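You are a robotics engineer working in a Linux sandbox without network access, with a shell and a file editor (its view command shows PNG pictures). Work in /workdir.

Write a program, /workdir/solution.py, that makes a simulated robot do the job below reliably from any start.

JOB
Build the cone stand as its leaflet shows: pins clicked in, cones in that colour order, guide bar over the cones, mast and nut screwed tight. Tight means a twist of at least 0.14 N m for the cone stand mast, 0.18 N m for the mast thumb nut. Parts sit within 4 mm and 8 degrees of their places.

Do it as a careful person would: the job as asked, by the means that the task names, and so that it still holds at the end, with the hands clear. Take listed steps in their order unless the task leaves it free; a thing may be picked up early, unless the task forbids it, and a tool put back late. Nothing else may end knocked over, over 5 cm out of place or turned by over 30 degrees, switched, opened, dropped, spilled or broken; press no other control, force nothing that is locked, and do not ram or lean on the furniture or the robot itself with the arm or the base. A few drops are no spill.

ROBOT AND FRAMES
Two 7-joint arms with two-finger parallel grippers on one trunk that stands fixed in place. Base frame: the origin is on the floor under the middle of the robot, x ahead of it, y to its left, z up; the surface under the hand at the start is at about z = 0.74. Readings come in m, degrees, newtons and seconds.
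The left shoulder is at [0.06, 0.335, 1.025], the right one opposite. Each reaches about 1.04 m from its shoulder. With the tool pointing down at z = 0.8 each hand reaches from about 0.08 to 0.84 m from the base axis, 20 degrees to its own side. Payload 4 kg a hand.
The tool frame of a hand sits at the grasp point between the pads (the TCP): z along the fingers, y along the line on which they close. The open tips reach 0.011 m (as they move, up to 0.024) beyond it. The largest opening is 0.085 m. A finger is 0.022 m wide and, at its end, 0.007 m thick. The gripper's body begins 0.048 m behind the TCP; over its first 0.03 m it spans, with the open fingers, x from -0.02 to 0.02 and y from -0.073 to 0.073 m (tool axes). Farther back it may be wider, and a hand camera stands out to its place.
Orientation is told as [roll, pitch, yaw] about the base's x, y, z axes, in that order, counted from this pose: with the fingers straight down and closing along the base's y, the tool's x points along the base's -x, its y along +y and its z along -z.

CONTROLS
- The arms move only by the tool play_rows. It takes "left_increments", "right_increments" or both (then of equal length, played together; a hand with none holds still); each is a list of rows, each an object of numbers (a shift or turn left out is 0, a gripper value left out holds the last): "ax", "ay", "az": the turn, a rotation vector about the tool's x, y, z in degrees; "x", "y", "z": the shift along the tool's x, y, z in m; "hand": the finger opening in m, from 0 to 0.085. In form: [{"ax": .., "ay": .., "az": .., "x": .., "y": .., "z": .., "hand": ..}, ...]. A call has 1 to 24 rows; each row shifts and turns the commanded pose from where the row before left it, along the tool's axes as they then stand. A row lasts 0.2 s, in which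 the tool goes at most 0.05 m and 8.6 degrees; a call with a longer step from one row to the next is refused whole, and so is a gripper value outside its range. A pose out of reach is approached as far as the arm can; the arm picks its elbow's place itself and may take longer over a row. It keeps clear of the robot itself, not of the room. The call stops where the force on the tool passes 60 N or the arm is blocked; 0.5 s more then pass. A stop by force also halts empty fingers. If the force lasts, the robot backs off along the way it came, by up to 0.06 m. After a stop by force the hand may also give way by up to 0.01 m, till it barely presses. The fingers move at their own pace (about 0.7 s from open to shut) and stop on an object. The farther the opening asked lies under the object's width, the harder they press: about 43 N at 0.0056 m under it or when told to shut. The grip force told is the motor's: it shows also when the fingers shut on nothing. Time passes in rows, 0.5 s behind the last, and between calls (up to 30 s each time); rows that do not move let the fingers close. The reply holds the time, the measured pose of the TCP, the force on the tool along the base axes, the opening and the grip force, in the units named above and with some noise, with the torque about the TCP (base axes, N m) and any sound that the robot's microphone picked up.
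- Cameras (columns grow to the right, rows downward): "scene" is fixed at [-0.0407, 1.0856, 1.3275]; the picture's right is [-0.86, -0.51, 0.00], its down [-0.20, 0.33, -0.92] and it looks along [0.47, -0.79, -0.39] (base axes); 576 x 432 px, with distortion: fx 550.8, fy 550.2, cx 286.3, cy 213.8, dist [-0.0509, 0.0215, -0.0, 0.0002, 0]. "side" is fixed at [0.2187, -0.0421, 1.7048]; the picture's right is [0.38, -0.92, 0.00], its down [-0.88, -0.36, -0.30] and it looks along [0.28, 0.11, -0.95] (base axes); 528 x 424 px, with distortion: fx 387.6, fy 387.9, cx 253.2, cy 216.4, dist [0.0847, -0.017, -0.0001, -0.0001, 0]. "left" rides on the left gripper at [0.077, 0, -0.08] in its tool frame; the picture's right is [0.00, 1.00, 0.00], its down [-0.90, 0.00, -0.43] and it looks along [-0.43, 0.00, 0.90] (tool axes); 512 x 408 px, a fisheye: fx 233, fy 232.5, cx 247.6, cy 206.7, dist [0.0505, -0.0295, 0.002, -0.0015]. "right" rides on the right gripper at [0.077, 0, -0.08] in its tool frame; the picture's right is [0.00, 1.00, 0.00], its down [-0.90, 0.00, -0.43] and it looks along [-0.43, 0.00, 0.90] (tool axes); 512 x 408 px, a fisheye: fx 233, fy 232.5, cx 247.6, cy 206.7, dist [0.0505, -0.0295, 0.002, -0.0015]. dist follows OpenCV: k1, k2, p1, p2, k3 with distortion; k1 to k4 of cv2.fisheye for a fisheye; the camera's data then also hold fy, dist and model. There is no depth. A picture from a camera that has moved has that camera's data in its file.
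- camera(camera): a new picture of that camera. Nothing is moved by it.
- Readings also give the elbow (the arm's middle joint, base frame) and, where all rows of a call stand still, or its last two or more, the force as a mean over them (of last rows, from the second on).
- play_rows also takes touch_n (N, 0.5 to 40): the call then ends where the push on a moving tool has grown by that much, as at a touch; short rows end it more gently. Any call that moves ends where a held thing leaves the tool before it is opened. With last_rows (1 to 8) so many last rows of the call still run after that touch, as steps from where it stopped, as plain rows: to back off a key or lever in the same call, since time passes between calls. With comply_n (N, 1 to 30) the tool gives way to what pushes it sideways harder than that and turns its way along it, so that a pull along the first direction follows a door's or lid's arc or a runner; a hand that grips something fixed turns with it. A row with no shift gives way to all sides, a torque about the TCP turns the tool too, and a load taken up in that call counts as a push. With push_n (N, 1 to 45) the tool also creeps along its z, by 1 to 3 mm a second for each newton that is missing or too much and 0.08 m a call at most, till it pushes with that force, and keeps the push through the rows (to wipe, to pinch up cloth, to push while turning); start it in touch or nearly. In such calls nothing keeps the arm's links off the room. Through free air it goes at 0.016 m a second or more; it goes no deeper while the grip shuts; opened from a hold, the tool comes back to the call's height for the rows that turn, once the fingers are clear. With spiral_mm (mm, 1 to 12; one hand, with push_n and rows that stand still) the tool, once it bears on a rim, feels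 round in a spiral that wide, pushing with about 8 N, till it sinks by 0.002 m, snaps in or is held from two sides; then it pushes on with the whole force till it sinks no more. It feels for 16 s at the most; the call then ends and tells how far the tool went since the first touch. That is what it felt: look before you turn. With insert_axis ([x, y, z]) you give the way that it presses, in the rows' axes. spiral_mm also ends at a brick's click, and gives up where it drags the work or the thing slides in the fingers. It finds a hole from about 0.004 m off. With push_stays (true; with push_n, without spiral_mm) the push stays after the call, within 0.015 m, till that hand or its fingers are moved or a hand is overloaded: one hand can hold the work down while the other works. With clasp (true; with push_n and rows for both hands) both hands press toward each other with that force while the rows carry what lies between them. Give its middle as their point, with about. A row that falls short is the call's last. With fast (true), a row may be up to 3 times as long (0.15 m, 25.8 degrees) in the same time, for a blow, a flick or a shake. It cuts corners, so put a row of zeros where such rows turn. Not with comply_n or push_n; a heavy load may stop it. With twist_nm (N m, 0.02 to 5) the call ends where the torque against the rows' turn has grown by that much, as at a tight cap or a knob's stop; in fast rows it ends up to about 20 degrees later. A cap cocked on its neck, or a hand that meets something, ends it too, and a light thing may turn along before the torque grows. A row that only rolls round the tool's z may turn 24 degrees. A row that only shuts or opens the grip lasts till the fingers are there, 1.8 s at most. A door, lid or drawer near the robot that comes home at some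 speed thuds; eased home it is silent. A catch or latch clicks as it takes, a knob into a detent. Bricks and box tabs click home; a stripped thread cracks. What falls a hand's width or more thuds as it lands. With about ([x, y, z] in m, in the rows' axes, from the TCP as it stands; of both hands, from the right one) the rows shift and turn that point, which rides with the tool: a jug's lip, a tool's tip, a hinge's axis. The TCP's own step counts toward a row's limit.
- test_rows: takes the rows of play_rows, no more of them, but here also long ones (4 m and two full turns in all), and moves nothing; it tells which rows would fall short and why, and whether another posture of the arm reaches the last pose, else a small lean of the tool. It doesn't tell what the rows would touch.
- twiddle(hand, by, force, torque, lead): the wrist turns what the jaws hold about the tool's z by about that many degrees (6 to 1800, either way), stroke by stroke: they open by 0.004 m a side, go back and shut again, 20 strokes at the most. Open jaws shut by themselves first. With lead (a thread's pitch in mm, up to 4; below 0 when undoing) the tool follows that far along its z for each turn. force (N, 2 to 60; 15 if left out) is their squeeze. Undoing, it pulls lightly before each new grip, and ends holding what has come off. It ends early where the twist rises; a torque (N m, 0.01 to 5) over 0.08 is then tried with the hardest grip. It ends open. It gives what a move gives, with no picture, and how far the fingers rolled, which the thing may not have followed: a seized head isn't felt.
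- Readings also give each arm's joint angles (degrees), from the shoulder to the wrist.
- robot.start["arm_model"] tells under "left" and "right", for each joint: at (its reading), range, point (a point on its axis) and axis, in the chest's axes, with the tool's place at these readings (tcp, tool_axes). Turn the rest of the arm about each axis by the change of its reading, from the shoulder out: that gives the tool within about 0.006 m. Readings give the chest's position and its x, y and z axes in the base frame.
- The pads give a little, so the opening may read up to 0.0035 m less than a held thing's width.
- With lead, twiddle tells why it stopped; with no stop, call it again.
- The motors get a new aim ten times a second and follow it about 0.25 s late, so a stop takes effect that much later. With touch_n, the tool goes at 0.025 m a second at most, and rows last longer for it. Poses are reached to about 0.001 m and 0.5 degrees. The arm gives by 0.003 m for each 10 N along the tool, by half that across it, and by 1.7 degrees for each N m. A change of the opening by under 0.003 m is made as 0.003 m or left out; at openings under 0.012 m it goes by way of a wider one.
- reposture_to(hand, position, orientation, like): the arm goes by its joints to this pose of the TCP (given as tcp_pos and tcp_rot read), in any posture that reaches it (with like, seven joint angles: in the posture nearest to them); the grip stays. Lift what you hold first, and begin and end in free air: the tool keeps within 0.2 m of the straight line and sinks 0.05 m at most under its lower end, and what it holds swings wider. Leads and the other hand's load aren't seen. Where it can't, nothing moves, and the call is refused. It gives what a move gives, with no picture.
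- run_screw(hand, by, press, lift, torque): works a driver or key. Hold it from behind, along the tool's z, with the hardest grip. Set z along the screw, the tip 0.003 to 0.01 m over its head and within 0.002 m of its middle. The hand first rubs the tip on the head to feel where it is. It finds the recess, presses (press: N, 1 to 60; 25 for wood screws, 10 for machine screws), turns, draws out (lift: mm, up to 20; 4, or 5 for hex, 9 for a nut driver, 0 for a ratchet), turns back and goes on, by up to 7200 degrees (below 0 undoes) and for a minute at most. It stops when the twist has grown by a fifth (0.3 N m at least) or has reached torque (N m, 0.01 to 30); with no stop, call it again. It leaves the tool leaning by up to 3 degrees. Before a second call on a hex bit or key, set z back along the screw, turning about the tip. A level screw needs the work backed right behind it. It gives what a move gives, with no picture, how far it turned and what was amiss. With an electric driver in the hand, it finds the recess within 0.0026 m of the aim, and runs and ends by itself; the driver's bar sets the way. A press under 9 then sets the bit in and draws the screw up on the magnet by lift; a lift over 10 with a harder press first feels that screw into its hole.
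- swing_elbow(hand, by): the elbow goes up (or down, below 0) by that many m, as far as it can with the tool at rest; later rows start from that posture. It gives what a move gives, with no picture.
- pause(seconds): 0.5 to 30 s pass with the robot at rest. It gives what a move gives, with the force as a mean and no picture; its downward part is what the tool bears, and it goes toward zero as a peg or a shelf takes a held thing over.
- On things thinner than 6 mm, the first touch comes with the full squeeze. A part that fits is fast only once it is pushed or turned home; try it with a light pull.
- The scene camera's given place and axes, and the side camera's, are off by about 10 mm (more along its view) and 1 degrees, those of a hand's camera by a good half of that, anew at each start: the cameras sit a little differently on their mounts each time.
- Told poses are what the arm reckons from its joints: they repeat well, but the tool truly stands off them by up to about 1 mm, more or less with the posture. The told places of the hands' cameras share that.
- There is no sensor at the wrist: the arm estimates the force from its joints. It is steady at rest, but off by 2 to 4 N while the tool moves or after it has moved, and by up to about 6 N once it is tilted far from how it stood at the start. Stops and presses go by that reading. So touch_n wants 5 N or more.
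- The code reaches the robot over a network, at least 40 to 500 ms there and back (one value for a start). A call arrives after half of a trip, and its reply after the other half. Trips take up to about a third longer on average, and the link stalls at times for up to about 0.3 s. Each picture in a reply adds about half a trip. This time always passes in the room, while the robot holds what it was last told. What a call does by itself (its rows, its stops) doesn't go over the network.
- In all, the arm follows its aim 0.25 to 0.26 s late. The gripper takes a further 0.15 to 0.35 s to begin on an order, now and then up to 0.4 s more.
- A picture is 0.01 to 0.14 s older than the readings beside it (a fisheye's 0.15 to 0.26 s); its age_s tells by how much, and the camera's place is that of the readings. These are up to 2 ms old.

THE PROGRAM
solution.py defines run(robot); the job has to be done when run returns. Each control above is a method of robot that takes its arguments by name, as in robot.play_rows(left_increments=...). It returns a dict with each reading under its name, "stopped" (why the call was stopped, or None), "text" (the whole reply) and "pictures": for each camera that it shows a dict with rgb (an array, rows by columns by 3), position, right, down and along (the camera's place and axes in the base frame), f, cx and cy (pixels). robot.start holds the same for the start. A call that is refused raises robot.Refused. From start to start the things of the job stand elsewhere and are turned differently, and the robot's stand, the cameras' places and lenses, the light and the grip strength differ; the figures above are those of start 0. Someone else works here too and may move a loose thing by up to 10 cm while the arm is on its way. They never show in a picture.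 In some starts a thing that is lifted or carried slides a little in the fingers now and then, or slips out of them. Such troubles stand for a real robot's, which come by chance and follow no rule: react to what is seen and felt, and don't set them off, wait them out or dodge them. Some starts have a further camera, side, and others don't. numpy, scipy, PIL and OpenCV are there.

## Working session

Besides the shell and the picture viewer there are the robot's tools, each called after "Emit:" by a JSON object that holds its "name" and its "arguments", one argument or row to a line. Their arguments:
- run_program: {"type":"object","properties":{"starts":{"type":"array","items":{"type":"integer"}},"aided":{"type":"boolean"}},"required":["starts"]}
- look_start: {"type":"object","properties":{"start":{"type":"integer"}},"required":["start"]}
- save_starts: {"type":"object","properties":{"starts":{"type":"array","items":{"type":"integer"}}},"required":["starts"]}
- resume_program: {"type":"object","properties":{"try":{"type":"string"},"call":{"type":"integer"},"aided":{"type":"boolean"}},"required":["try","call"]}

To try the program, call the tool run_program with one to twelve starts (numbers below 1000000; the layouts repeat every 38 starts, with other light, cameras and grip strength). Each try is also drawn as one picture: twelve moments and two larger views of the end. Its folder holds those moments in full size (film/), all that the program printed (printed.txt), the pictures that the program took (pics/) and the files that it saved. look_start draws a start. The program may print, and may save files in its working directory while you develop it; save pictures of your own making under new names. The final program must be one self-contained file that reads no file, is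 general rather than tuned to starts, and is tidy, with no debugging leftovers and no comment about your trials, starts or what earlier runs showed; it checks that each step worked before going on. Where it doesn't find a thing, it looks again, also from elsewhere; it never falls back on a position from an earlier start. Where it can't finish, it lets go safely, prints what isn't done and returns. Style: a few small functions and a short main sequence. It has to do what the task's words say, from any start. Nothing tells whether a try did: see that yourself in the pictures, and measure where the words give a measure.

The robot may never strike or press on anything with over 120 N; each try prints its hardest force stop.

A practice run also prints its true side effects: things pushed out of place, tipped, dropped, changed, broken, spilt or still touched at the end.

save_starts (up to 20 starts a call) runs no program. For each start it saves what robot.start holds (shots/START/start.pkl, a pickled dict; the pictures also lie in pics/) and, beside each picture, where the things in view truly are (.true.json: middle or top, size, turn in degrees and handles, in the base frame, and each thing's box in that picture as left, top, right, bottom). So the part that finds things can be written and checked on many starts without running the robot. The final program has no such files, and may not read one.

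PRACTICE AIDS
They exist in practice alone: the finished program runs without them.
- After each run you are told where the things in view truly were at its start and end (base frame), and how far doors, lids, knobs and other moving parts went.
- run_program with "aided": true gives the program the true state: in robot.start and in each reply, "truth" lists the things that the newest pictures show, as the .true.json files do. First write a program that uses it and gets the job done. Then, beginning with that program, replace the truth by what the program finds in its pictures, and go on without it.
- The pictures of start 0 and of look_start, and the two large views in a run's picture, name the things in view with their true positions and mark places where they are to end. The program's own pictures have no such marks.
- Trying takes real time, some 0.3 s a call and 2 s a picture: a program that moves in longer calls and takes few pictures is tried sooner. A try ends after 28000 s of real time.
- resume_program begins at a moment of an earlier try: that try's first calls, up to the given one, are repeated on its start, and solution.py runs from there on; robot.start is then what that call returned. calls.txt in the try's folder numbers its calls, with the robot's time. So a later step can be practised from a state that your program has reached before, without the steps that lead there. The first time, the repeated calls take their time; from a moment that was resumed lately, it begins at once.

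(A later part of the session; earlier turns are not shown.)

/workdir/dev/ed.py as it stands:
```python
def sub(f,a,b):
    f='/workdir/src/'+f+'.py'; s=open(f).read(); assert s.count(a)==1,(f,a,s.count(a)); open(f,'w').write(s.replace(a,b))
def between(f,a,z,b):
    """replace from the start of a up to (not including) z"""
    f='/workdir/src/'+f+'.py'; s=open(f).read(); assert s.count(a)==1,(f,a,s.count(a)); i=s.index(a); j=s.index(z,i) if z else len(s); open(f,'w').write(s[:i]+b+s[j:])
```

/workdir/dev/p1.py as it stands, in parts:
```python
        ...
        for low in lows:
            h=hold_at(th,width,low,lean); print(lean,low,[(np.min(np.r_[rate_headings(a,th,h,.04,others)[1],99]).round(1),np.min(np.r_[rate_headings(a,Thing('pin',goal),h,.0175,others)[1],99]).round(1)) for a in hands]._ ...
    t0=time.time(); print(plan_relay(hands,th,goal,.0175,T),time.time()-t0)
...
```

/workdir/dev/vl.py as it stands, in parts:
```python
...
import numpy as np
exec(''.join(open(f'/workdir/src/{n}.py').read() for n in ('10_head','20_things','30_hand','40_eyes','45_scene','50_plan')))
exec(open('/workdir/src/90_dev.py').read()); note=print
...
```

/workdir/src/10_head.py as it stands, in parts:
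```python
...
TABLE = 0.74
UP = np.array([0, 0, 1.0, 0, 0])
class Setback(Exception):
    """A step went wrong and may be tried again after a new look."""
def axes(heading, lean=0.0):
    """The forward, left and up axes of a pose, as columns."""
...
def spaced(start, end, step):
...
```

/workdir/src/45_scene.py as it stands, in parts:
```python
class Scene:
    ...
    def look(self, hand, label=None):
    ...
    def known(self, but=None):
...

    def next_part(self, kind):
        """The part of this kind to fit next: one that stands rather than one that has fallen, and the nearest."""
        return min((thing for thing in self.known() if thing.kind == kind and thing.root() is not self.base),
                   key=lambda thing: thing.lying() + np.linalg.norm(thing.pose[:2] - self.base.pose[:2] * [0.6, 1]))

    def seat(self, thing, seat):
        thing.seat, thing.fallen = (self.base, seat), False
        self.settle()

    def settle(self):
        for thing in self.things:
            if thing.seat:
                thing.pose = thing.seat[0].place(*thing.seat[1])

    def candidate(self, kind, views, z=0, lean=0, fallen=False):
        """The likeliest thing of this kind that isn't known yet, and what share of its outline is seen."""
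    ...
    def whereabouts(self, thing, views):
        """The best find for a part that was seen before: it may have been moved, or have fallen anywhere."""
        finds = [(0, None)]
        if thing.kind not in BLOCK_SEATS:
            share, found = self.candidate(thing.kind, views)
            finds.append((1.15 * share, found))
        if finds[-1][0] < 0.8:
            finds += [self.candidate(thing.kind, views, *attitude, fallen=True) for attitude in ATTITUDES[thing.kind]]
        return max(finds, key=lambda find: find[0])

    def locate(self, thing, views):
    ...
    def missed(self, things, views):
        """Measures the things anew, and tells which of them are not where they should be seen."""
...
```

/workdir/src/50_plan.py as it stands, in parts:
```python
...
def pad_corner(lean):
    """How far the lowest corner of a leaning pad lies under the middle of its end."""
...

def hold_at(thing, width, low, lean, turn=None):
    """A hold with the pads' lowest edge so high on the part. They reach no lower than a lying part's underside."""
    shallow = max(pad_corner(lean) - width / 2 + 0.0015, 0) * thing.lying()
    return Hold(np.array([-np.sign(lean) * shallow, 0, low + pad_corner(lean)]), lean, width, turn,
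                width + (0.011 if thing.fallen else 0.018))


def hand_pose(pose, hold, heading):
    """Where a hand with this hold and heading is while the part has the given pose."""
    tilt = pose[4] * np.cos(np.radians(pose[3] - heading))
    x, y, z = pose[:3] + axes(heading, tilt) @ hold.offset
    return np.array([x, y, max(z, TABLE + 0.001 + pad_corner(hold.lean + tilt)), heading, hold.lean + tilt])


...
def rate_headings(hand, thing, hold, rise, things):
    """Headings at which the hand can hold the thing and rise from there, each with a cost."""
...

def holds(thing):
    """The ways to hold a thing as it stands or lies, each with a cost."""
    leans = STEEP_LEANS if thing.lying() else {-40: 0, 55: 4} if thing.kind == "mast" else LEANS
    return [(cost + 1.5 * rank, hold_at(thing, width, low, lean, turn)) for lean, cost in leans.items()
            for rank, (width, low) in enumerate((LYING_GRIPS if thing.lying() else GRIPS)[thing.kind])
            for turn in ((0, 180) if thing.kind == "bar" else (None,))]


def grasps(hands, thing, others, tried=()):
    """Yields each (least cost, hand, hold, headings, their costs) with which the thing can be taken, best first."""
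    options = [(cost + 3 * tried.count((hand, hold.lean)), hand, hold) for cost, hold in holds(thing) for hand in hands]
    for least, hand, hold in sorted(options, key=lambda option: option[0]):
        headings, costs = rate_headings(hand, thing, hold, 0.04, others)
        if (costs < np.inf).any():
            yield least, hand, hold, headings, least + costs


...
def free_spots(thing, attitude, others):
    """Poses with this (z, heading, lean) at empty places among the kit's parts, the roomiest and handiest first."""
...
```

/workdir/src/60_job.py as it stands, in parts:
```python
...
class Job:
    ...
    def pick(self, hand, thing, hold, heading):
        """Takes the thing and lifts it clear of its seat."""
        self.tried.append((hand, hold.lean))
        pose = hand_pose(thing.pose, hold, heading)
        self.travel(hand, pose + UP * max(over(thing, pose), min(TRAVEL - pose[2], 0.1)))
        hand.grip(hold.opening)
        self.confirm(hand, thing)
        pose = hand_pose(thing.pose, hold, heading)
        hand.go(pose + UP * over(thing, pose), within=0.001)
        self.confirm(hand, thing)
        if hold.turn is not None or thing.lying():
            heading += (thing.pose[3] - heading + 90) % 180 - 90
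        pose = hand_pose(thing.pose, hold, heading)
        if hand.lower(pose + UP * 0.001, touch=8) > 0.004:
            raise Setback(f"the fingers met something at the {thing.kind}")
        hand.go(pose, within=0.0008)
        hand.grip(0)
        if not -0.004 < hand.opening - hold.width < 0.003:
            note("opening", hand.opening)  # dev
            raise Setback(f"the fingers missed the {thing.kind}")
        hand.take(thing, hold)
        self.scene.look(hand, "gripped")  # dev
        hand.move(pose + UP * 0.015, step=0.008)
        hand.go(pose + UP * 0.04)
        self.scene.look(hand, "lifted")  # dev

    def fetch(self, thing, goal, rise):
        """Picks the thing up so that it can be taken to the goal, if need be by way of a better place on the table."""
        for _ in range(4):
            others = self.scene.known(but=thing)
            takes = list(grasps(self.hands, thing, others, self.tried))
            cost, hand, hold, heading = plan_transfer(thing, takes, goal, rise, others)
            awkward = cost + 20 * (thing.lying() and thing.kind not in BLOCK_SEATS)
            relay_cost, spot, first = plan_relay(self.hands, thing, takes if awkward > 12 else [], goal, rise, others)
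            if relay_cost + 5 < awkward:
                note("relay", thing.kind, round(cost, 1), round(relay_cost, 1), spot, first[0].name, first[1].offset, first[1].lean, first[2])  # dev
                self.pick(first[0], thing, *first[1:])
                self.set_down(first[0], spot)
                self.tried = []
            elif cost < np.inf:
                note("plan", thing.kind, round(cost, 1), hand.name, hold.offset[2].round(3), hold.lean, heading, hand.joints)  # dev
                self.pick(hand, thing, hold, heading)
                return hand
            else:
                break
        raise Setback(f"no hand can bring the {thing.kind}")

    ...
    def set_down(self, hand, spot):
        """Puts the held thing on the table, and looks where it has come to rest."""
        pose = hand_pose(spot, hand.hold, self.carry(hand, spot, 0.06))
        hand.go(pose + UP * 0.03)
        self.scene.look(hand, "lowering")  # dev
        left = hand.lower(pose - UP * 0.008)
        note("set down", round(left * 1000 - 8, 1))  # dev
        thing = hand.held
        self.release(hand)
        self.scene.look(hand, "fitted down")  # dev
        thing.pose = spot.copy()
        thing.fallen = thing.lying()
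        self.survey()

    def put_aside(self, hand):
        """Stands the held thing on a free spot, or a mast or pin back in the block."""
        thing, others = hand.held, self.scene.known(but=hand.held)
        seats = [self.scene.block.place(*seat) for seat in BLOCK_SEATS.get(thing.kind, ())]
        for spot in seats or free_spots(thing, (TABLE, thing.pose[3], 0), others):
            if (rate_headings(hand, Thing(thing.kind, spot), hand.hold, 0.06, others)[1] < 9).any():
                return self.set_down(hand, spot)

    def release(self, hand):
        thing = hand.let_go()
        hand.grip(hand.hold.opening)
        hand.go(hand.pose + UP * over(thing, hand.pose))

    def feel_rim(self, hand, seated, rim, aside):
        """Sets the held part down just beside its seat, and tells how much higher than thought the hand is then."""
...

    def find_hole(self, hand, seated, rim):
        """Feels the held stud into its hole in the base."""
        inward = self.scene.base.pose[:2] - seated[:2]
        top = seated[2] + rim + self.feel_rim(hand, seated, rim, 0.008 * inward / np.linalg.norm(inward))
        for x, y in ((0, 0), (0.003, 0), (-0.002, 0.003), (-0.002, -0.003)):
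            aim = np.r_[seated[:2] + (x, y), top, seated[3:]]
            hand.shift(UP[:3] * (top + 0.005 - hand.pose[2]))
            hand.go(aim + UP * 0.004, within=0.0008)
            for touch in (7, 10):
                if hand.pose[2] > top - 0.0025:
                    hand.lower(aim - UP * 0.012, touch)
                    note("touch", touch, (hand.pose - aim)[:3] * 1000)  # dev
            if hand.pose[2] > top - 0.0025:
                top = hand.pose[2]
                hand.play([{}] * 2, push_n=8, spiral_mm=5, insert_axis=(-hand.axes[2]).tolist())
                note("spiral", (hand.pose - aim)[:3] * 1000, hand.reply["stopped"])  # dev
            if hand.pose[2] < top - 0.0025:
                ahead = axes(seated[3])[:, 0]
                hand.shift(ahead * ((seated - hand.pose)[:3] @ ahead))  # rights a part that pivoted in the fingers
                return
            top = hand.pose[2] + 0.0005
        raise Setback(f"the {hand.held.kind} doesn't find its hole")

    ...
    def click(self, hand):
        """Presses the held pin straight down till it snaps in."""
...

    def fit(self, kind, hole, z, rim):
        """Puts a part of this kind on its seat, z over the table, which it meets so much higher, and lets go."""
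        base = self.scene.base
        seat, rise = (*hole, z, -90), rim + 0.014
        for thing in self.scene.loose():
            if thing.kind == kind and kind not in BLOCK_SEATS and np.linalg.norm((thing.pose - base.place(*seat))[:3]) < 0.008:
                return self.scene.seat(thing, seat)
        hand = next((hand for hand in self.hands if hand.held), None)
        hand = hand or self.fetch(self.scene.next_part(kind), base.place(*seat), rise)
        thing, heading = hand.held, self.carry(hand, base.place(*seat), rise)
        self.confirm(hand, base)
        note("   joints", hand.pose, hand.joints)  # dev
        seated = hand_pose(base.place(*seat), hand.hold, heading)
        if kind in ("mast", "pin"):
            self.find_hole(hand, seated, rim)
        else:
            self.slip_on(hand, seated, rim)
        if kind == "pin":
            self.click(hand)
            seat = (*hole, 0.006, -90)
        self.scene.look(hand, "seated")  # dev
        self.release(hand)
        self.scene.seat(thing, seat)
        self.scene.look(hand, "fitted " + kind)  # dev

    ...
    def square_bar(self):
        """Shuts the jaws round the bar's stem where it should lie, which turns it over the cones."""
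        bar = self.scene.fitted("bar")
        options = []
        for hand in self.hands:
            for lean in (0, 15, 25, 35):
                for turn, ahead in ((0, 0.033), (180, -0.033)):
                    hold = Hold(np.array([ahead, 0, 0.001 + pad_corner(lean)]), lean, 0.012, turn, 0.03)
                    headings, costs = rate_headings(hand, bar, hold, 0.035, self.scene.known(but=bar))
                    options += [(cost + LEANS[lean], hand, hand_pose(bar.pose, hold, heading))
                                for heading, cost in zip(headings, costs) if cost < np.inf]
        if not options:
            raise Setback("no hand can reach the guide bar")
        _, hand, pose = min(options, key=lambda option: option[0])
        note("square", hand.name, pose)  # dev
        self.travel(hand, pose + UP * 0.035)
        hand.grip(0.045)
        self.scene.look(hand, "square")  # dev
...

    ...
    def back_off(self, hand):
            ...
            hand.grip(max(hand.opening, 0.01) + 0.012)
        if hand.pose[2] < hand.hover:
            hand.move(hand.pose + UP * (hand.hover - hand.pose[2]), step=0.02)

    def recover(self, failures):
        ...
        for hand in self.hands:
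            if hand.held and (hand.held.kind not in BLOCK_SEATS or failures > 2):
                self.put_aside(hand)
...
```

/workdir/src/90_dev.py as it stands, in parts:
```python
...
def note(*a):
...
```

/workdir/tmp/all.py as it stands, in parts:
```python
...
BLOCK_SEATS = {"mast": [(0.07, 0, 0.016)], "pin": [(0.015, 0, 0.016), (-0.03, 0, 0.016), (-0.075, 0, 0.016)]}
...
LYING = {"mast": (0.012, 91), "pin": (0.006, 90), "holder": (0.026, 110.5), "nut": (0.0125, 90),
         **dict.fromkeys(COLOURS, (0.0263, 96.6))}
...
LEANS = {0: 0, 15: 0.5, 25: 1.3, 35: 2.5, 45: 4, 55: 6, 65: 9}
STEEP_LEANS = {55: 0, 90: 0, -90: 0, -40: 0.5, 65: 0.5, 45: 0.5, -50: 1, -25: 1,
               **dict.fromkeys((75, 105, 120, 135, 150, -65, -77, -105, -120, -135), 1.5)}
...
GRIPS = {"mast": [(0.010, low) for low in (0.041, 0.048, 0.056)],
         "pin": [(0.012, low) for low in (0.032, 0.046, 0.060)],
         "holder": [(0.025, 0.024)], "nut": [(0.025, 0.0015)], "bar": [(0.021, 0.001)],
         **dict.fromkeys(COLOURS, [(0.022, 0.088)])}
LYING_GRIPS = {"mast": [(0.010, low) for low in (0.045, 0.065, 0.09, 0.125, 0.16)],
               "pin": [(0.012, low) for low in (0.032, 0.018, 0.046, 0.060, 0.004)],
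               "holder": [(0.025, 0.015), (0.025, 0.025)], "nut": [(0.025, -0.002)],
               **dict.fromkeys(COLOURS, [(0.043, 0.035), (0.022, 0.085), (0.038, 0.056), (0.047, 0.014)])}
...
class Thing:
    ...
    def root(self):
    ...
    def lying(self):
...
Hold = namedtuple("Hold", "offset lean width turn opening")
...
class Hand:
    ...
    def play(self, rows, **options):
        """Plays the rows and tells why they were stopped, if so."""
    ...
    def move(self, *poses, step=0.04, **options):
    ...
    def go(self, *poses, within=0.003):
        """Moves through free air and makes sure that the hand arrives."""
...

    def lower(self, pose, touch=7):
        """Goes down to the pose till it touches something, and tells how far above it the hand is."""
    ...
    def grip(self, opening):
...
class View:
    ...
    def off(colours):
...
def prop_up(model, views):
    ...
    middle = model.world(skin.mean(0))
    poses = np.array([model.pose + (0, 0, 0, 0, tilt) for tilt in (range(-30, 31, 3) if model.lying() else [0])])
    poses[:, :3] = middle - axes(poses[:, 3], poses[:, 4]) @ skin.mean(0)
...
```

```bash
cd /workdir/runs; f(){ sed -n "/^\[$2\]/,/^\[$3\]/p" $1/log.txt | grep -v "UNTW\|->\|\] stock\|joints" | sed -E 's/ \[\[.*//; s/np.float64//g; s/([0-9]\.[0-9]{2})[0-9]{4,}/\1/g' | cut -c1-170; echo; }; f 038_start91 1116 1159; f 038_start91 1597 1617; f 038_start93 465 496;  f 038_start93 591 669; f 038_start93 787 802;  f 038_start89 608 700 | head -14
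```

```text
[1116]    fallen pin [0.839 0.65 ] [ 0.753  0.135  0.762 42.758 88.722] ('L', [0.7, 1.1, 1.2], 'tilt', 90)
[1116] plan pin 1.0 left 0.047 55 90.01 [-24.5, 14.7, 6.1, 79.0, -2.0, 86.4, 30.3]
[1133] v118 confirm pin
[1133]    see pin True 109 0.66 [-1.154 -0.972 -0.     0.109 -0.   ] ('L', [-0.4, 0.1, -0.7], 'tilt', 90)
[1136] v119 confirm pin
[1136]    see pin True 109 0.65 [-0.873  1.361 -0.     0.052  0.   ] ('L', [-0.1, 2.4, -0.7], 'tilt', 90)
[1144] v120 gripped pin: off [-1.  -0.8  0.7] tilt 90 w 0.0119
[1148] v121 lifted pin: off [-0.7 -0.7  0.3] tilt 90 w 0.0119
[1159] v122 confirm base pin: off [0.1 0.3 0.6] tilt 1 w 0.0119

[1597]    fallen pin [0.64  0.825] [  0.757  -0.092   0.773 537.208  90.883] ('L', [-0.4, 1.2, 0.5], 'tilt', 90)
[1597] plan pin 3.9 left 0.047 35 -20.0 [-52.0, 17.5, -33.3, 78.2, 9.5, 86.8, 19.8]
[1612] v172 confirm pin
[1612]    see pin True 82 0.53 [ 0.282 -0.123  0.    -0.473  0.   ] [-27.3, 1.4]
[1617] v173 confirm pin

[465]    fallen pin [0.794 0.657] [  0.643   0.23    0.764 218.841  92.09 ] ('L', [0.6, 0.5, 0.1], 'tilt', 90)
[465] plan pin 0.7 left 0.045 15 20.0 [-53.2, 18.1, -35.7, 77.5, 10.7, 87.9, 18.1]
[480] v49 confirm pin
[480]    see block True 79 0.94 [-0.57  -0.18   0.     0.049  0.   ] [0.0, -0.8, -0.3]
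[482] v50 confirm pin
[482]    see block True 78 0.93 [-0.046 -0.254  0.     0.066  0.   ] [-0.0, -1.1, -0.3]
[489] v51 gripped pin: off [ 1.  -0.1  0.5] tilt 0 w 0.0122
[492] v52 lifted pin: off [0.5 0.2 1. ] tilt 0 w 0.0122
[496] v53 confirm base pin: off [ 1.3 -0.3  0.6] tilt 0 w 0.0122

[591]    fallen pin [0.639 0.691] [  0.61    0.234   0.752 261.54   96.537] ('L', [0.5, -0.3, 1.4], 'tilt', 90)
[603] v63 confirm base pin: off [ 1.  -0.1 11.6] tilt 3 w 0.0115
[603]    see base True 85 0.99 [-0.111  0.354  0.     0.069  0.   ] [-0.1, -0.4, 0.0]
[603] rim -10.4
[603] SETBACK the pin doesn't meet its seat
[632]    stock []
[632]    candidate pin True 0.21 0.81 [  0.61    0.234   0.752 261.499  97.5  ] ('L', [0.4, 0.1, 0.8], 'tilt', 90)
[632]    candidate pin True 0.1 0.52 [  0.611   0.25    0.736  -2.447 -13.019] ('L', [4.6, -23.0, 29.0], 'tilt', 90)
[632]    candidate pin True 0.07 0.44 [ 0.614  0.264  0.737  0.2   -3.034] ('L', [1.1, -8.7, 30.2], 'tilt', 90)
[632]    candidate pin True 0.06 0.18 [ 0.639 -0.039  0.75   2.262 -6.774] ('L', [-27.5, -75.4, -7.1], 'tilt', 0)
[632]    candidate pin True 0.05 0.46 [ 0.618  0.289  0.739 -0.268 -0.802] ('L', [3.1, 15.6, 32.9], 'tilt', 90)
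[654]    fallen pin [0.681 0.634] [  0.61    0.234   0.753 261.432  96.837] ('L', [0.3, -0.6, 1.9], 'tilt', 90)
[669] v73 lowering pin: off [ 0.5 -0.1 11.3] tilt 2 w 0.0115

[787]    fallen pin [0.752 0.663] [  0.61    0.234   0.749 262.032  94.07 ] ('L', [0.4, -0.2, 0.4], 'tilt', 90)
[787] plan pin 5.9 left 0.047 25 0.0 [-27.8, 14.7, 0.7, 79.1, -0.1, 86.1, 28.5]
[800] v93 confirm pin
[800]    see block True 80 0.82 [-1.125 -0.301  0.     0.011 -0.   ] [-0.8, -0.8, -0.1]
[800]    see pin False 88 0.3 [-0.321 -1.508 -0.     0.063 -0.   ] [-11.9, 10.3]
[802] v94 confirm pin

[608]    fallen pin [0.78  0.622] [ 0.46  -0.04   0.747 45.077 91.699] ('L', [-0.1, 0.1, -0.4], 'tilt', 90)
[608] plan pin 1.2 left 0.047 55 -134.92 [-34.9, 15.5, -8.5, 78.5, 2.1, 86.2, 26.9]
[621] v87 confirm pin
[621]    see pin True 107 0.74 [-0.531 -1.019 -0.    -0.17   0.   ] ('L', [-0.7, -0.9, -0.4], 'tilt', 90)
[623] v88 confirm pin
[623]    see pin True 109 0.67 [-1.302 -1.399 -0.    -0.319  0.   ] ('L', [-1.5, -1.2, -0.4], 'tilt', 90)
[628] v89 gripped pin: off [0.  0.6 0.4] tilt 90 w 0.0121
[631] v90 lifted pin: off [0.2 0.3 0.9] tilt 91 w 0.0121
[640] v91 confirm base pin: off [-0.6 -0.4  0. ] tilt 2 w 0.0121
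[640]    see base True 90 0.93 [ 0.492 -1.229 -0.    -0.159  0.   ] [-0.5, -0.4, 0.0]
[640] rim 0.4
[640] touch 7 [-0.316  0.378 -3.866]
[640] click True [ 0.572  0.181 -6.244] [-4.5  0.7 12.4]
[656] v92 seated pin: off [-1.2 -0.3  0.1] tilt 1 w 0.0121
```

```bash
cd /workdir/runs; f(){ sed -n "/^\[$2\]/,/^\[$3\]/p" $1/log.txt | grep -v "UNTW\|->\|\] stock\|joints" | sed -E 's/ \[\[.*//; s/np.float64//g; s/([0-9]\.[0-9]{2})[0-9]{4,}/\1/g' | cut -c1-170; echo; }; f 038_start90 1101 1200 | head -14; f 038_start94 1178 1256 | head -14; f 038_start94 2176 2243; f 038_start94 876 884;  f 038_start92 1360 1500 | head -8; f 038_start93 1245 1263
```

```text
[1101]    fallen pin [0.759 0.649] [ 0.521 -0.015  0.747  0.296 90.878] ('L', [0.8, 0.7, 0.4], 'tilt', 90)
[1101] plan pin 1.9 right 0.048 45 180.29 [16.3, 44.4, -36.6, 83.1, 28.3, 61.9, 98.6]
[1110] v107 confirm pin
[1110]    see pin True 108 0.75 [-1.39  -0.016 -0.    -0.187 -0.   ] ('L', [-0.5, 0.8, 0.4], 'tilt', 90)
[1113] v108 confirm pin
[1113]    see pin True 106 0.69 [-0.933  0.242 -0.    -0.082  0.   ] ('L', [-0.1, 1.0, 0.4], 'tilt', 90)
[1119] v109 gripped pin: off [ 0.8 -0.2 -0.4] tilt 90 w 0.0121
[1123] v110 lifted pin: off [ 1.1  0.3 -0.2] tilt 90 w 0.0121
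[1132] v111 confirm base pin: off [ 0.2 -0.4  0.7] tilt 1 w 0.0121
[1132]    see base True 86 0.93 [-0.364 -0.921 -0.    -0.217  0.   ] [-0.2, 0.3, -0.4]
[1132] rim -0.6
[1132] touch 7 [-0.215  1.014 -4.644]
[1132] click True [ 0.593  0.46  -5.211] [ 1.7  1.  11.5]
[1152] v112 seated pin: off [0.4 0.2 1. ] tilt 1 w 0.0117
[1178]    fallen pin [0.787 0.645] [ 0.459 -0.06   0.746 -0.091 90.518] ('L', [0.6, -0.2, 0.0], 'tilt', 90)
[1178] plan pin 1.0 right 0.047 55 179.90 [12.7, 35.9, -36.8, 100.0, 25.9, 52.8, 97.1]
[1185] v136 confirm pin
[1185]    see pin True 107 0.76 [-1.386 -0.692 -0.    -0.016 -0.   ] ('L', [-0.8, -0.9, 0.0], 'tilt', 90)
[1188] v137 confirm pin
[1188]    see pin True 109 0.73 [-1.736 -0.26  -0.    -0.021 -0.   ] ('L', [-1.1, -0.5, 0.0], 'tilt', 90)
[1194] v138 gripped pin: off [ 0.6 -0.4 -0. ] tilt 90 w 0.0119
[1197] v139 lifted pin: off [ 0.5 -0.9  0.4] tilt 91 w 0.0119
[1204] v140 confirm base pin: off [0.4 0.  0.1] tilt 1 w 0.0119
[1204]    see base True 76 0.94 [ 0.061 -0.957 -0.    -0.14   0.   ] [-0.3, -1.4, 0.3]
[1204] rim 0.1
[1204] touch 7 [-0.43   0.195 -2.38 ]
[1204] touch 10 [-0.264  0.346 -4.165]
[1204] click True [ 0.196  0.673 -6.675] [-3.  -1.6 23.8]
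[2176] v280 lifted bar: off [0.1 0.5 0.1] tilt 1 w 0.022
[2176] DROP bar 5 11
[2176] SETBACK the bar was let go
[2243]    stock []

[876] v92 fitted pin base(0.677,0.133,0.74 y-101 t0) pin(0.655,0.136,0.746 y-145 t2) pin(0.647,0.228,0.755 y101 t90)
[876] relay pin inf 12.4 [ 0.46  -0.06   0.746  0.    90.   ] left [-0.006  0.     0.029] 90 9.43
[884] v93 confirm pin

[1360] v181 lifted pink: off [ 0.5  0.  -0.2] tilt 1 w 0.0212
[1360] DROP pink 0 7
[1360] SETBACK the pink was let go
[1429]    stock []
[1429]    candidate pink False 0.44 0.88 [ 0.387  0.     0.74  -0.624 -0.   ] [0.4, 0.0]
[1429] plan pink 0.5 left 0.101 15 30.0 [36.2, 34.2, 9.8, 54.7, 9.1, 94.9, -102.2]
[1437] v192 confirm pink
[1437]    see pink True 96 0.58 [-0.021  0.572  0.    -2.299  0.   ] [0.4, 0.6]
[1245]    fallen pin [0.788 0.619] [  0.669   0.073   0.773 153.812  91.725] ('L', [0.7, 0.2, 0.2], 'tilt', 90)
[1245] plan pin 8.5 left 0.043 0 -130.0 [-31.9, 15.2, -4.6, 78.0, 1.1, 86.8, 27.6]
[1261] v153 confirm pin
[1261]    see block True 78 0.88 [-0.603  0.92   0.    -0.258  0.   ] [-0.4, 0.2, -0.1]
[1261]    see pin False 54 0.21 [ 2.263  2.914  0.    -0.008 -0.   ] [-23.0, -11.5]
[1263] v154 confirm pin
```

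```bash
cd /workdir/runs; f(){ grep -A$3 "$2" $1/log.txt | grep -v "UNTW\|->\|\] stock\|joints" | sed -E 's/ \[\[.*//; s/np.float64//g; s/([0-9]\.[0-9]{2})[0-9]{4,}/\1/g' | cut -c1-170; echo; }; f 038_start91 "v122 confirm" 8; f 038_start93 "v53 confirm" 9;  f 038_start94 "bar was let go" 12; f 038_start94 "v93 confirm" 4; f 038_start91 "v173 confirm" 3;  f 038_start93 "v73 lowering" 12; cd ..; ./py near.py 038_start93 52 12 0.69 0.27 0.77 100
```

```text
[1159] v122 confirm base pin: off [0.1 0.3 0.6] tilt 1 w 0.0119
[1159]    see base True 65 0.97 [-0.778  1.267 -0.    -0.27   0.   ] [-0.5, 2.5, 0.0]
[1159] rim 0.3
[1159] touch 7 [-0.308  0.234 -0.049]
[1159] touch 10 [ 0.244 -0.209 -0.417]
[1159] spiral [ 5.586  1.279 -3.483] None
[1159] click False [  0.23   -0.352 -12.337] [-3.6 -1.3 29. ]
[1159] SETBACK the pin doesn't click in

[496] v53 confirm base pin: off [ 1.3 -0.3  0.6] tilt 0 w 0.0122
[496]    see base True 65 0.92 [-0.049  0.024  0.    -0.05   0.   ] [-0.2, -0.4, 0.0]
[496] rim 9.9
[496] touch 7 [ 0.11   0.375 -9.546]
[496] click False [  0.842  -0.016 -11.265] [-0.2  2.  19.4]
[496] SETBACK the pin doesn't click in
[568]    stock []

[2176] SETBACK the bar was let go
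[2243]    stock []
[2243]    candidate bar False 0.21 0.44 [  0.62    0.15    0.74  170.107   0.   ] [0.0, -2.2, 0.1]
[2243]    candidate bar False 0.16 0.28 [ 0.574  0.229  0.74  88.406 -0.   ] [-46.8, 76.6, -81.6]
[2243]    candidate bar False 0.14 0.27 [ 0.658  0.455  0.74  89.864 -0.   ] [37.7, 303.2, -80.1]
[2243]    candidate bar False 0.13 0.05 [ 0.661 -0.125  0.74  88.067  0.   ] [40.7, -276.9, -81.9]
[2243]    candidate bar True 0.22 0.45 [  0.62    0.145   0.748 170.256  -6.277] ('L', [-1.0, -7.2, -4.0], 'tilt', 13)
[2243]    candidate bar True 0.15 0.32 [ 0.573  0.23   0.738 88.936 -4.315] ('L', [-18.0, 102.5, -13.8], 'tilt', 13)
[2243]    candidate bar True 0.13 0.29 [ 0.658  0.457  0.742 90.007 -3.376] ('L', [66.2, 328.7, -9.0], 'tilt', 13)
[2243]    candidate bar True 0.13 0.06 [ 0.645 -0.131  0.744 88.467  5.056] ('L', [54.1, -259.8, -2.4], 'tilt', 13)

[884] v93 confirm pin
[884]    see pin True 96 0.12 [ 0.748 -0.037 -0.     0.718  0.   ] ('L', [4.9, -22.5, -0.1], 'tilt', 90)
[884] SETBACK the pin has been moved

[1617] v173 confirm pin
[1617]    see pin True 82 0.43 [ 2.529 -1.068  0.    -0.72  -0.   ] [-24.8, 0.3]
[1617] opening 0.0
[1617] SETBACK the fingers missed the pin

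[669] v73 lowering pin: off [ 0.5 -0.1 11.3] tilt 2 w 0.0115
[669] set down 14.1
[674] v74 fitted down base(0.715,0.208,0.74 y-97 t0) pin(0.615,0.273,0.738 y172 t90) pin(0.703,0.054,0.765 y-119 t90) pin(0.686,0.024,0.757 y-93 t32) block(0.657,0.036,0.
[732]    stock [('pin', 867, 0.46)]
[787]    fallen pin [0.752 0.663] [  0.61    0.234   0.749 262.032  94.07 ] ('L', [0.4, -0.2, 0.4], 'tilt', 90)
[787] plan pin 5.9 left 0.047 25 0.0 [-27.8, 14.7, 0.7, 79.1, -0.1, 86.1, 28.5]
[800] v93 confirm pin
[800]    see block True 80 0.82 [-1.125 -0.301  0.     0.011 -0.   ] [-0.8, -0.8, -0.1]
```

View /workdir/tmp/a.png

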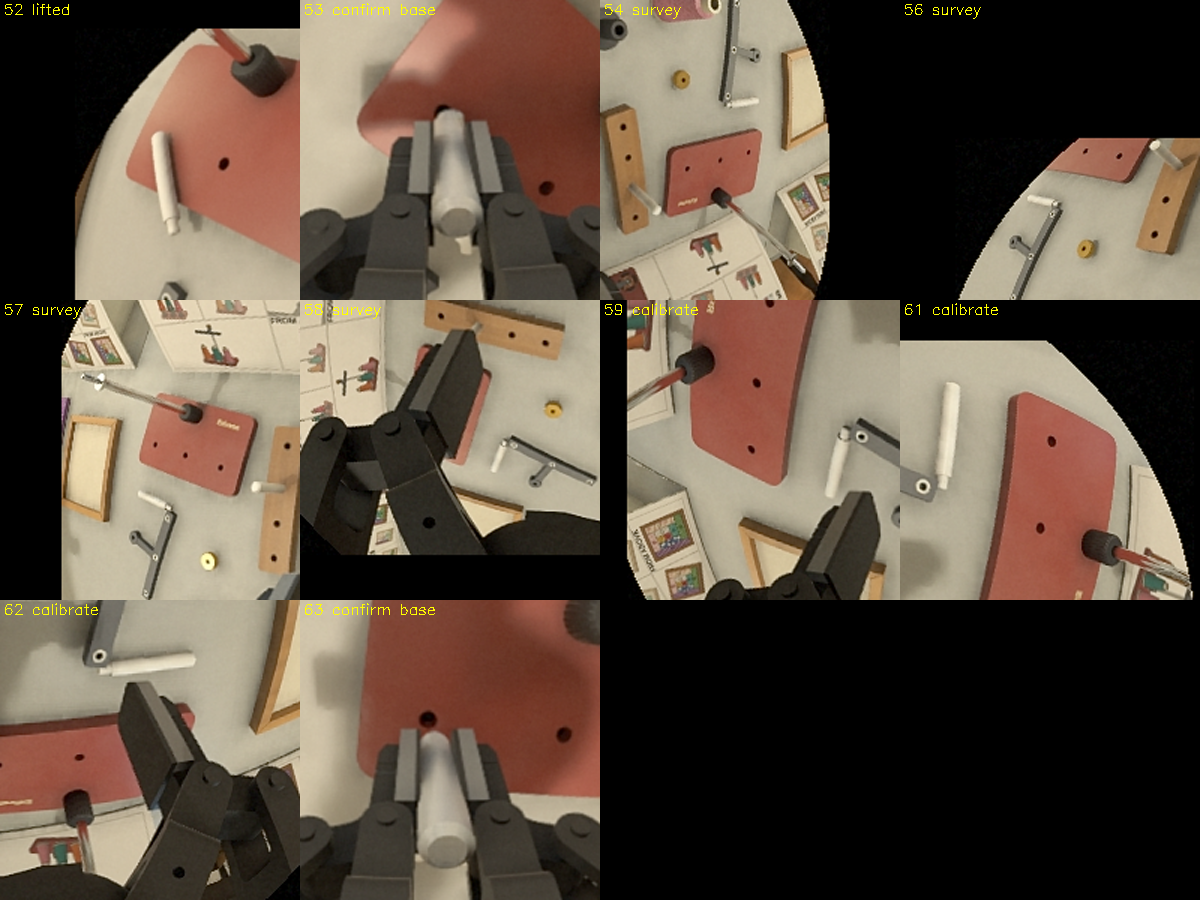

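```bash
cd /workdir/runs; for d in 029* 03[2-8]*; do [ -f $d/log.txt ] && c=$(grep "\] click" $d/log.txt | sed -E 's/.*click (True|False) \[ *[-0-9.]+ +[-0-9.]+ +([-0-9.]+) *\] \[ *[-0-9.]+ +[-0-9.]+ +([-0-9.]+) *\]/\1 \2\/\3/; s/True //' | tr '\n' ' ') && [ -n "$c" ] && echo "$d grip $(grep -m1 stroke\ [0-9] $d/log.txt | awk '{print $6}') : $c  slide $(grep 'seated pin: off' $d/log.txt | sed -E 's/.*off \[ *[-0-9.]+ +[-0-9.]+ +([-0-9.]+) *\].*/\1/' | tr '\n' ' ')"; done
```

```text
032_start49 grip 29.6 : -4./10.6 -3.8/11.1 -5.707/21.9   slide 
032_start71 grip 38.9 : -5.9/18.5 -6.374/22.3 -7.698/22.   slide 
033_start49 grip 29.9 : -5./9.8 -3.809/15.1 -7.172/21.   slide 0.5 0.9 0.7 
034_start38 grip 32.9 : -5.703/26.7 -6.1/19.1 -5.6/18.5   slide 2.1 0.6 0.8 
034_start71 grip 39.1 : -6.8/16.6 -6.482/20.7 -8.099/20.9   slide 0.3 0.8 1.6 
034_start77 grip 35.5 : -4.294/16.4 -6.173/21.8 -5.7/21.6   slide 0.6 0.6 0.8 
034_start78 grip 30.9 : -4.6/13.8 -5.874/20. -5.3/12.5   slide 1.1 0.9 0.7 
034_start79 grip 43.1 : -4.7/21.4 -5.773/15.7 -4.084/9.9   slide 0.4 0.5 0.7 
037_start88 grip 39.5 : -4.4/11.4 -5.383/16.3 -5.7/17.6   slide 0.5 0.8 0.7 
037_start89 grip 31.1 : -5.101/18.6 -6.473/18.8   slide 1.2 0.8 
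038_start89 grip 30.3 : -5.9/19.3 -6.373/20.5 -6.244/12.4   slide 0.9 0.5 0.1 
038_start90 grip 31.9 : -7.898/28.2 -5.865/23.7 -5.211/11.5   slide 3.7 1.3 1. 
038_start91 grip 33.2 : -9.172/23.7 False -12.337/29.   slide 2.2 
038_start92 grip 39.9 : -4.8/20.4 -4.01/11.5 -5.8/15.   slide 1.1 0.5 0.7 
038_start93 grip 37.4 : False -11.265/19.4   slide 
038_start94 grip 42.0 : -5.091/18.3 -5.831/12.2 -6.675/23.8   slide 1.1 0.7 1. 
```

```bash
cd /workdir; cat > /tmp/e6.py <<'EOF'
from ed import *
between('45_scene','    def next_part','    def seat(','''    def next_part(self, kind):
        """The part of this kind to fit next: one that has fallen, else the nearest."""
        return min((thing for thing in self.known() if thing.kind == kind and thing.root() is not self.base),
                   key=lambda thing: np.linalg.norm(thing.pose[:2] - self.base.pose[:2] * [0.6, 1]) - thing.fallen)

''')
sub('45_scene','''            share, found = self.candidate(thing.kind, views)
            finds.append((1.15 * share, found))
''','''            share, found = self.candidate(thing.kind, views)
            found.fallen = share < 0.55
            finds.append((1.15 * share, found))
''')
sub('45_scene','''        for thing in self.things:
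            if thing.lost and not thing.seat:
                self.locate(thing, views)
        return''','''        for thing in self.missed([thing for thing in self.known() if thing.seat and thing.root() is self.block], views):
            thing.seat, thing.lost = None, True
        for thing in self.things:
            if thing.lost and not thing.seat:
                self.locate(thing, views)
        return''')
sub('40_eyes','(range(-30, 31, 3) if model.lying() else [0])','(range(-30, 31, 3) if model.lying() or model.kind == "bar" else [0])')
between('50_plan','def holds','def grasps','''def holds(thing):
    """The ways to hold a thing as it stands or lies, each with a cost."""
    if thing.kind == "bar":
        return [(cost + 3 * on_stem, bar_hold(on_stem, lean, turn))
                for lean, cost in LEANS.items() for on_stem in range(1 + thing.fallen) for turn in (0, 180)]
    leans = STEEP_LEANS if thing.lying() else {-40: 0, 55: 4} if thing.kind == "mast" else LEANS
    return [(cost + 1.5 * rank, hold_at(thing, width, low, lean)) for lean, cost in leans.items()
            for rank, (width, low) in enumerate((LYING_GRIPS if thing.lying() else GRIPS)[thing.kind])]


''')
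between('50_plan','def hold_at','def hand_pose','''def hold_at(thing, width, low, lean):
    """A hold with the pads' lowest edge so high on the part. They reach no lower than a lying part's underside."""
    shallow = max(pad_corner(lean) - width / 2 + 0.0015, 0) * thing.lying()
    return Hold(np.array([-np.sign(lean) * shallow, 0, low + pad_corner(lean)]), lean, width, None,
                width + (0.011 if thing.fallen else 0.018))


def bar_hold(on_stem, lean, turn):
    """A hold on the guide bar's hub or stem."""
    ahead, width = (0.033 * np.cos(np.radians(turn)), 0.012) if on_stem else (0, 0.021)
    return Hold(np.array([ahead, 0, 0.001 + pad_corner(lean)]), lean, width, turn, width + 0.018)


''')
sub('20_things',' "bar": [(0.021, 0.001)],\n         **dict',' **dict')
sub('60_job','''                for turn, ahead in ((0, 0.033), (180, -0.033)):
                    hold = Hold(np.array([ahead, 0, 0.001 + pad_corner(lean)]), lean, 0.012, turn, 0.03)
''','''                for hold in (bar_hold(True, lean, 0), bar_hold(True, lean, 180)):
''')
sub('60_job','awkward = cost + 20 * (thing.lying() and','awkward = cost + 20 * (thing.fallen and')
sub('60_job','''            note("opening", hand.opening)  # dev
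''','''            note("opening", hand.opening)  # dev
            if thing.seat and hand.opening < hold.width / 2:
                thing.seat, thing.lost = None, True
''')
between('60_job','    def put_aside','    def release','''    def put_aside(self, hand):
        """Stands the held thing on a free spot; a mast or pin is laid there as flat as the hand can."""
        thing, others = hand.held, self.scene.known(but=hand.held)
        attitudes = [(TABLE, thing.pose[3], 0)]
        if thing.kind in BLOCK_SEATS:
            lean = min(max(69 - hand.hold.lean, 51 + hand.hold.lean), 90)
            attitudes = [(TABLE + LYING[thing.kind][0], heading, lean) for heading in range(0, 360, 45)]
        for attitude in attitudes:
            for spot in free_spots(thing, attitude, others):
                if (rate_headings(hand, Thing(thing.kind, spot), hand.hold, 0.06, others)[1] < 9).any():
                    return self.set_down(hand, spot)

''')
sub('60_job','''        thing.pose = spot.copy()
        thing.fallen = thing.lying()
''','''        thing.pose = spot.copy()
        thing.fallen = thing.lost = thing.lying()
''')
between('60_job','    def find_hole','    def fit(','''    def peck(self, hand, aim, rim, count, spacing):
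        """Lowers the held part where it meets its seat, and further to each side till it sinks in. Tells if it did."""
        depth = np.clip(rim / 2, 0.0028, 0.008)
        for number in range(count):
            spot = aim + np.r_[spacing * np.sqrt(number) * axes(137.5 * number)[:, 0], 0, 0]
            hand.rise_to(aim[2] + 0.005)
            hand.go(spot + UP * 0.005, within=0.0008)
            hand.lower(spot - UP * (rim + 0.008))
            if 0.0004 < aim[2] - hand.pose[2] < depth:
                hand.lower(spot - UP * (rim + 0.008), touch=10)
            note("peck", number, (hand.pose - aim)[:3] * 1000)  # dev
            if aim[2] - hand.pose[2] > depth:
                return True
        return False

    def spiral(self, hand, aim):
        """Slides the held stud round on the base till it sinks in. Tells if it did."""
        hand.rise_to(aim[2] + 0.005)
        hand.go(aim + UP * 0.005)
        hand.lower(aim - UP * 0.012)
        hand.play([{}] * 2, push_n=8, spiral_mm=6, insert_axis=(-hand.axes[2]).tolist())
        note("spiral", (hand.pose - aim)[:3] * 1000, hand.reply["stopped"])  # dev
        return aim[2] - hand.pose[2] > 0.0042

    def find_hole(self, hand, seated, rim):
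        """Feels the held stud into its hole in the base, and rights the part if it has pivoted in the fingers."""
        inward = self.scene.base.pose[:2] - seated[:2]
        aim = seated + UP * (rim + self.feel_rim(hand, seated, rim, 0.008 * inward / np.linalg.norm(inward)))
        if not (self.peck(hand, aim, rim, 24, 0.0007) or self.spiral(hand, aim)):
            raise Setback(f"the {hand.held.kind} doesn't find its hole")
        ahead = axes(seated[3])[:, 0]
        pivoted = (seated - hand.pose)[:3] @ ahead
        if abs(pivoted) > 0.002:
            hand.shift(ahead * (pivoted - 0.002 * np.sign(pivoted)))

    def slip_on(self, hand, seated, rim):
        """Lowers the held part all the way over its post."""
        if rim < 0.01:
            seated = seated + UP * self.feel_rim(hand, seated, rim, 0.006 * axes(seated[3])[:2, 1])
        if not self.peck(hand, seated + UP * rim, rim, *((12, 0.0022) if rim > 0.05 else (40, 0.0007))):
            raise Setback(f"the {hand.held.kind} doesn't find its post")
        for touch in (8, 12):
            if hand.pose[2] > seated[2] + 0.002:
                hand.lower(np.r_[(seated if rim > 0.05 else hand.pose)[:2], seated[2] - 0.009, seated[3:]], touch)
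                note("deeper", touch, (hand.pose - seated)[:3] * 1000)  # dev
        if hand.pose[2] > seated[2] + 0.007:
            raise Setback(f"the {hand.held.kind} doesn't go down on its post")

    def press(self, hand, most):
        """Presses straight down till something snaps in or the hand has sunk so far, and eases off. Tells if it snapped."""
        start, pressed = hand.pose.copy(), np.zeros(3)
        for _ in range(22):
            shift = np.r_[start[:2] - hand.pose[:2], -0.003]
            hand.shift(shift, np.zeros(3))
            pressed += shift
            snapped = "snap" in hand.reply["text"]
            if snapped or hand.force[2] > 48 or hand.pose[2] < start[2] - most:
                break
        note("click", snapped, (hand.pose - start)[:3] * 1000, hand.force)  # dev
        hand.shift(*[(UP[:3] * (hand.pose[2] - start[2]) - pressed) / 2] * 2)
        return snapped

    def press_top(self, hand, pin):
        """Clicks a pin in with the lowest edge of the shut fingertips, for it has slid between them."""
        heading, lean = hand.pose[3:]
        behind = 0.011 * (np.sin(np.radians(lean)) - np.sign(round(lean)) * np.cos(np.radians(lean)))
        pose = np.r_[pin.pose[:3] - behind * axes(heading)[:, 0], heading, lean] + UP * (pin.height + pad_corner(lean))
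        hand.go(pose + UP * 0.012, within=0.001)
        hand.grip(0)
        snapped = hand.lower(pose - UP * 0.008) > 0.003 and self.press(hand, 0.012)
        hand.go(pose + UP * 0.012)
        if not snapped:
            pin.seat, pin.lost = None, True
            raise Setback("the pin doesn't click in")

''')
between('60_job','''        if kind == "pin":
            self.click(hand)''','''        self.scene.look(hand, "fitted " + kind)''','''        home = kind != "pin" or self.press(hand, 0.01)
        self.scene.look(hand, "seated")  # dev
        self.release(hand)
        self.scene.seat(thing, seat)
        if not home:
            self.press_top(hand, thing)
''')
sub('30_hand','''    def lower(self''','''    def rise_to(self, z):
        if self.pose[2] < z - 0.001:
            self.shift(*np.diff(spaced(self.pose[2], z, 0.02))[:, None] * UP[:3])

    def lower(self''')
sub('60_job','''        if hand.pose[2] < hand.hover:
            hand.move(hand.pose + UP * (hand.hover - hand.pose[2]), step=0.02)
''','''        hand.rise_to(hand.hover)
''')
sub('60_job','failures > 2','failures > 1')
EOF
./py /tmp/e6.py; grep -n "0.0125, 0.0035" src/*.py; sed -n '/def fit(/,/def plan_strokes/p' src/60_job.py
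```

```text
src/60_job.py:413:        yield f"pin {number}", job.fit, "pin", hole, 0.0125, 0.0035
    def fit(self, kind, hole, z, rim):
        """Puts a part of this kind on its seat, z over the table, which it meets so much higher, and lets go."""
        base = self.scene.base
        seat, rise = (*hole, z, -90), rim + 0.014
        for thing in self.scene.loose():
            if thing.kind == kind and kind not in BLOCK_SEATS and np.linalg.norm((thing.pose - base.place(*seat))[:3]) < 0.008:
                return self.scene.seat(thing, seat)
        hand = next((hand for hand in self.hands if hand.held), None)
        hand = hand or self.fetch(self.scene.next_part(kind), base.place(*seat), rise)
        thing, heading = hand.held, self.carry(hand, base.place(*seat), rise)
        self.confirm(hand, base)
        note("   joints", hand.pose, hand.joints)  # dev
        seated = hand_pose(base.place(*seat), hand.hold, heading)
        if kind in ("mast", "pin"):
            self.find_hole(hand, seated, rim)
        else:
            self.slip_on(hand, seated, rim)
        home = kind != "pin" or self.press(hand, 0.01)
        self.scene.look(hand, "seated")  # dev
        self.release(hand)
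        self.scene.seat(thing, seat)
        if not home:
            self.press_top(hand, thing)
        self.scene.look(hand, "fitted " + kind)  # dev

    def plan_strokes(self, thing, width, low):
```

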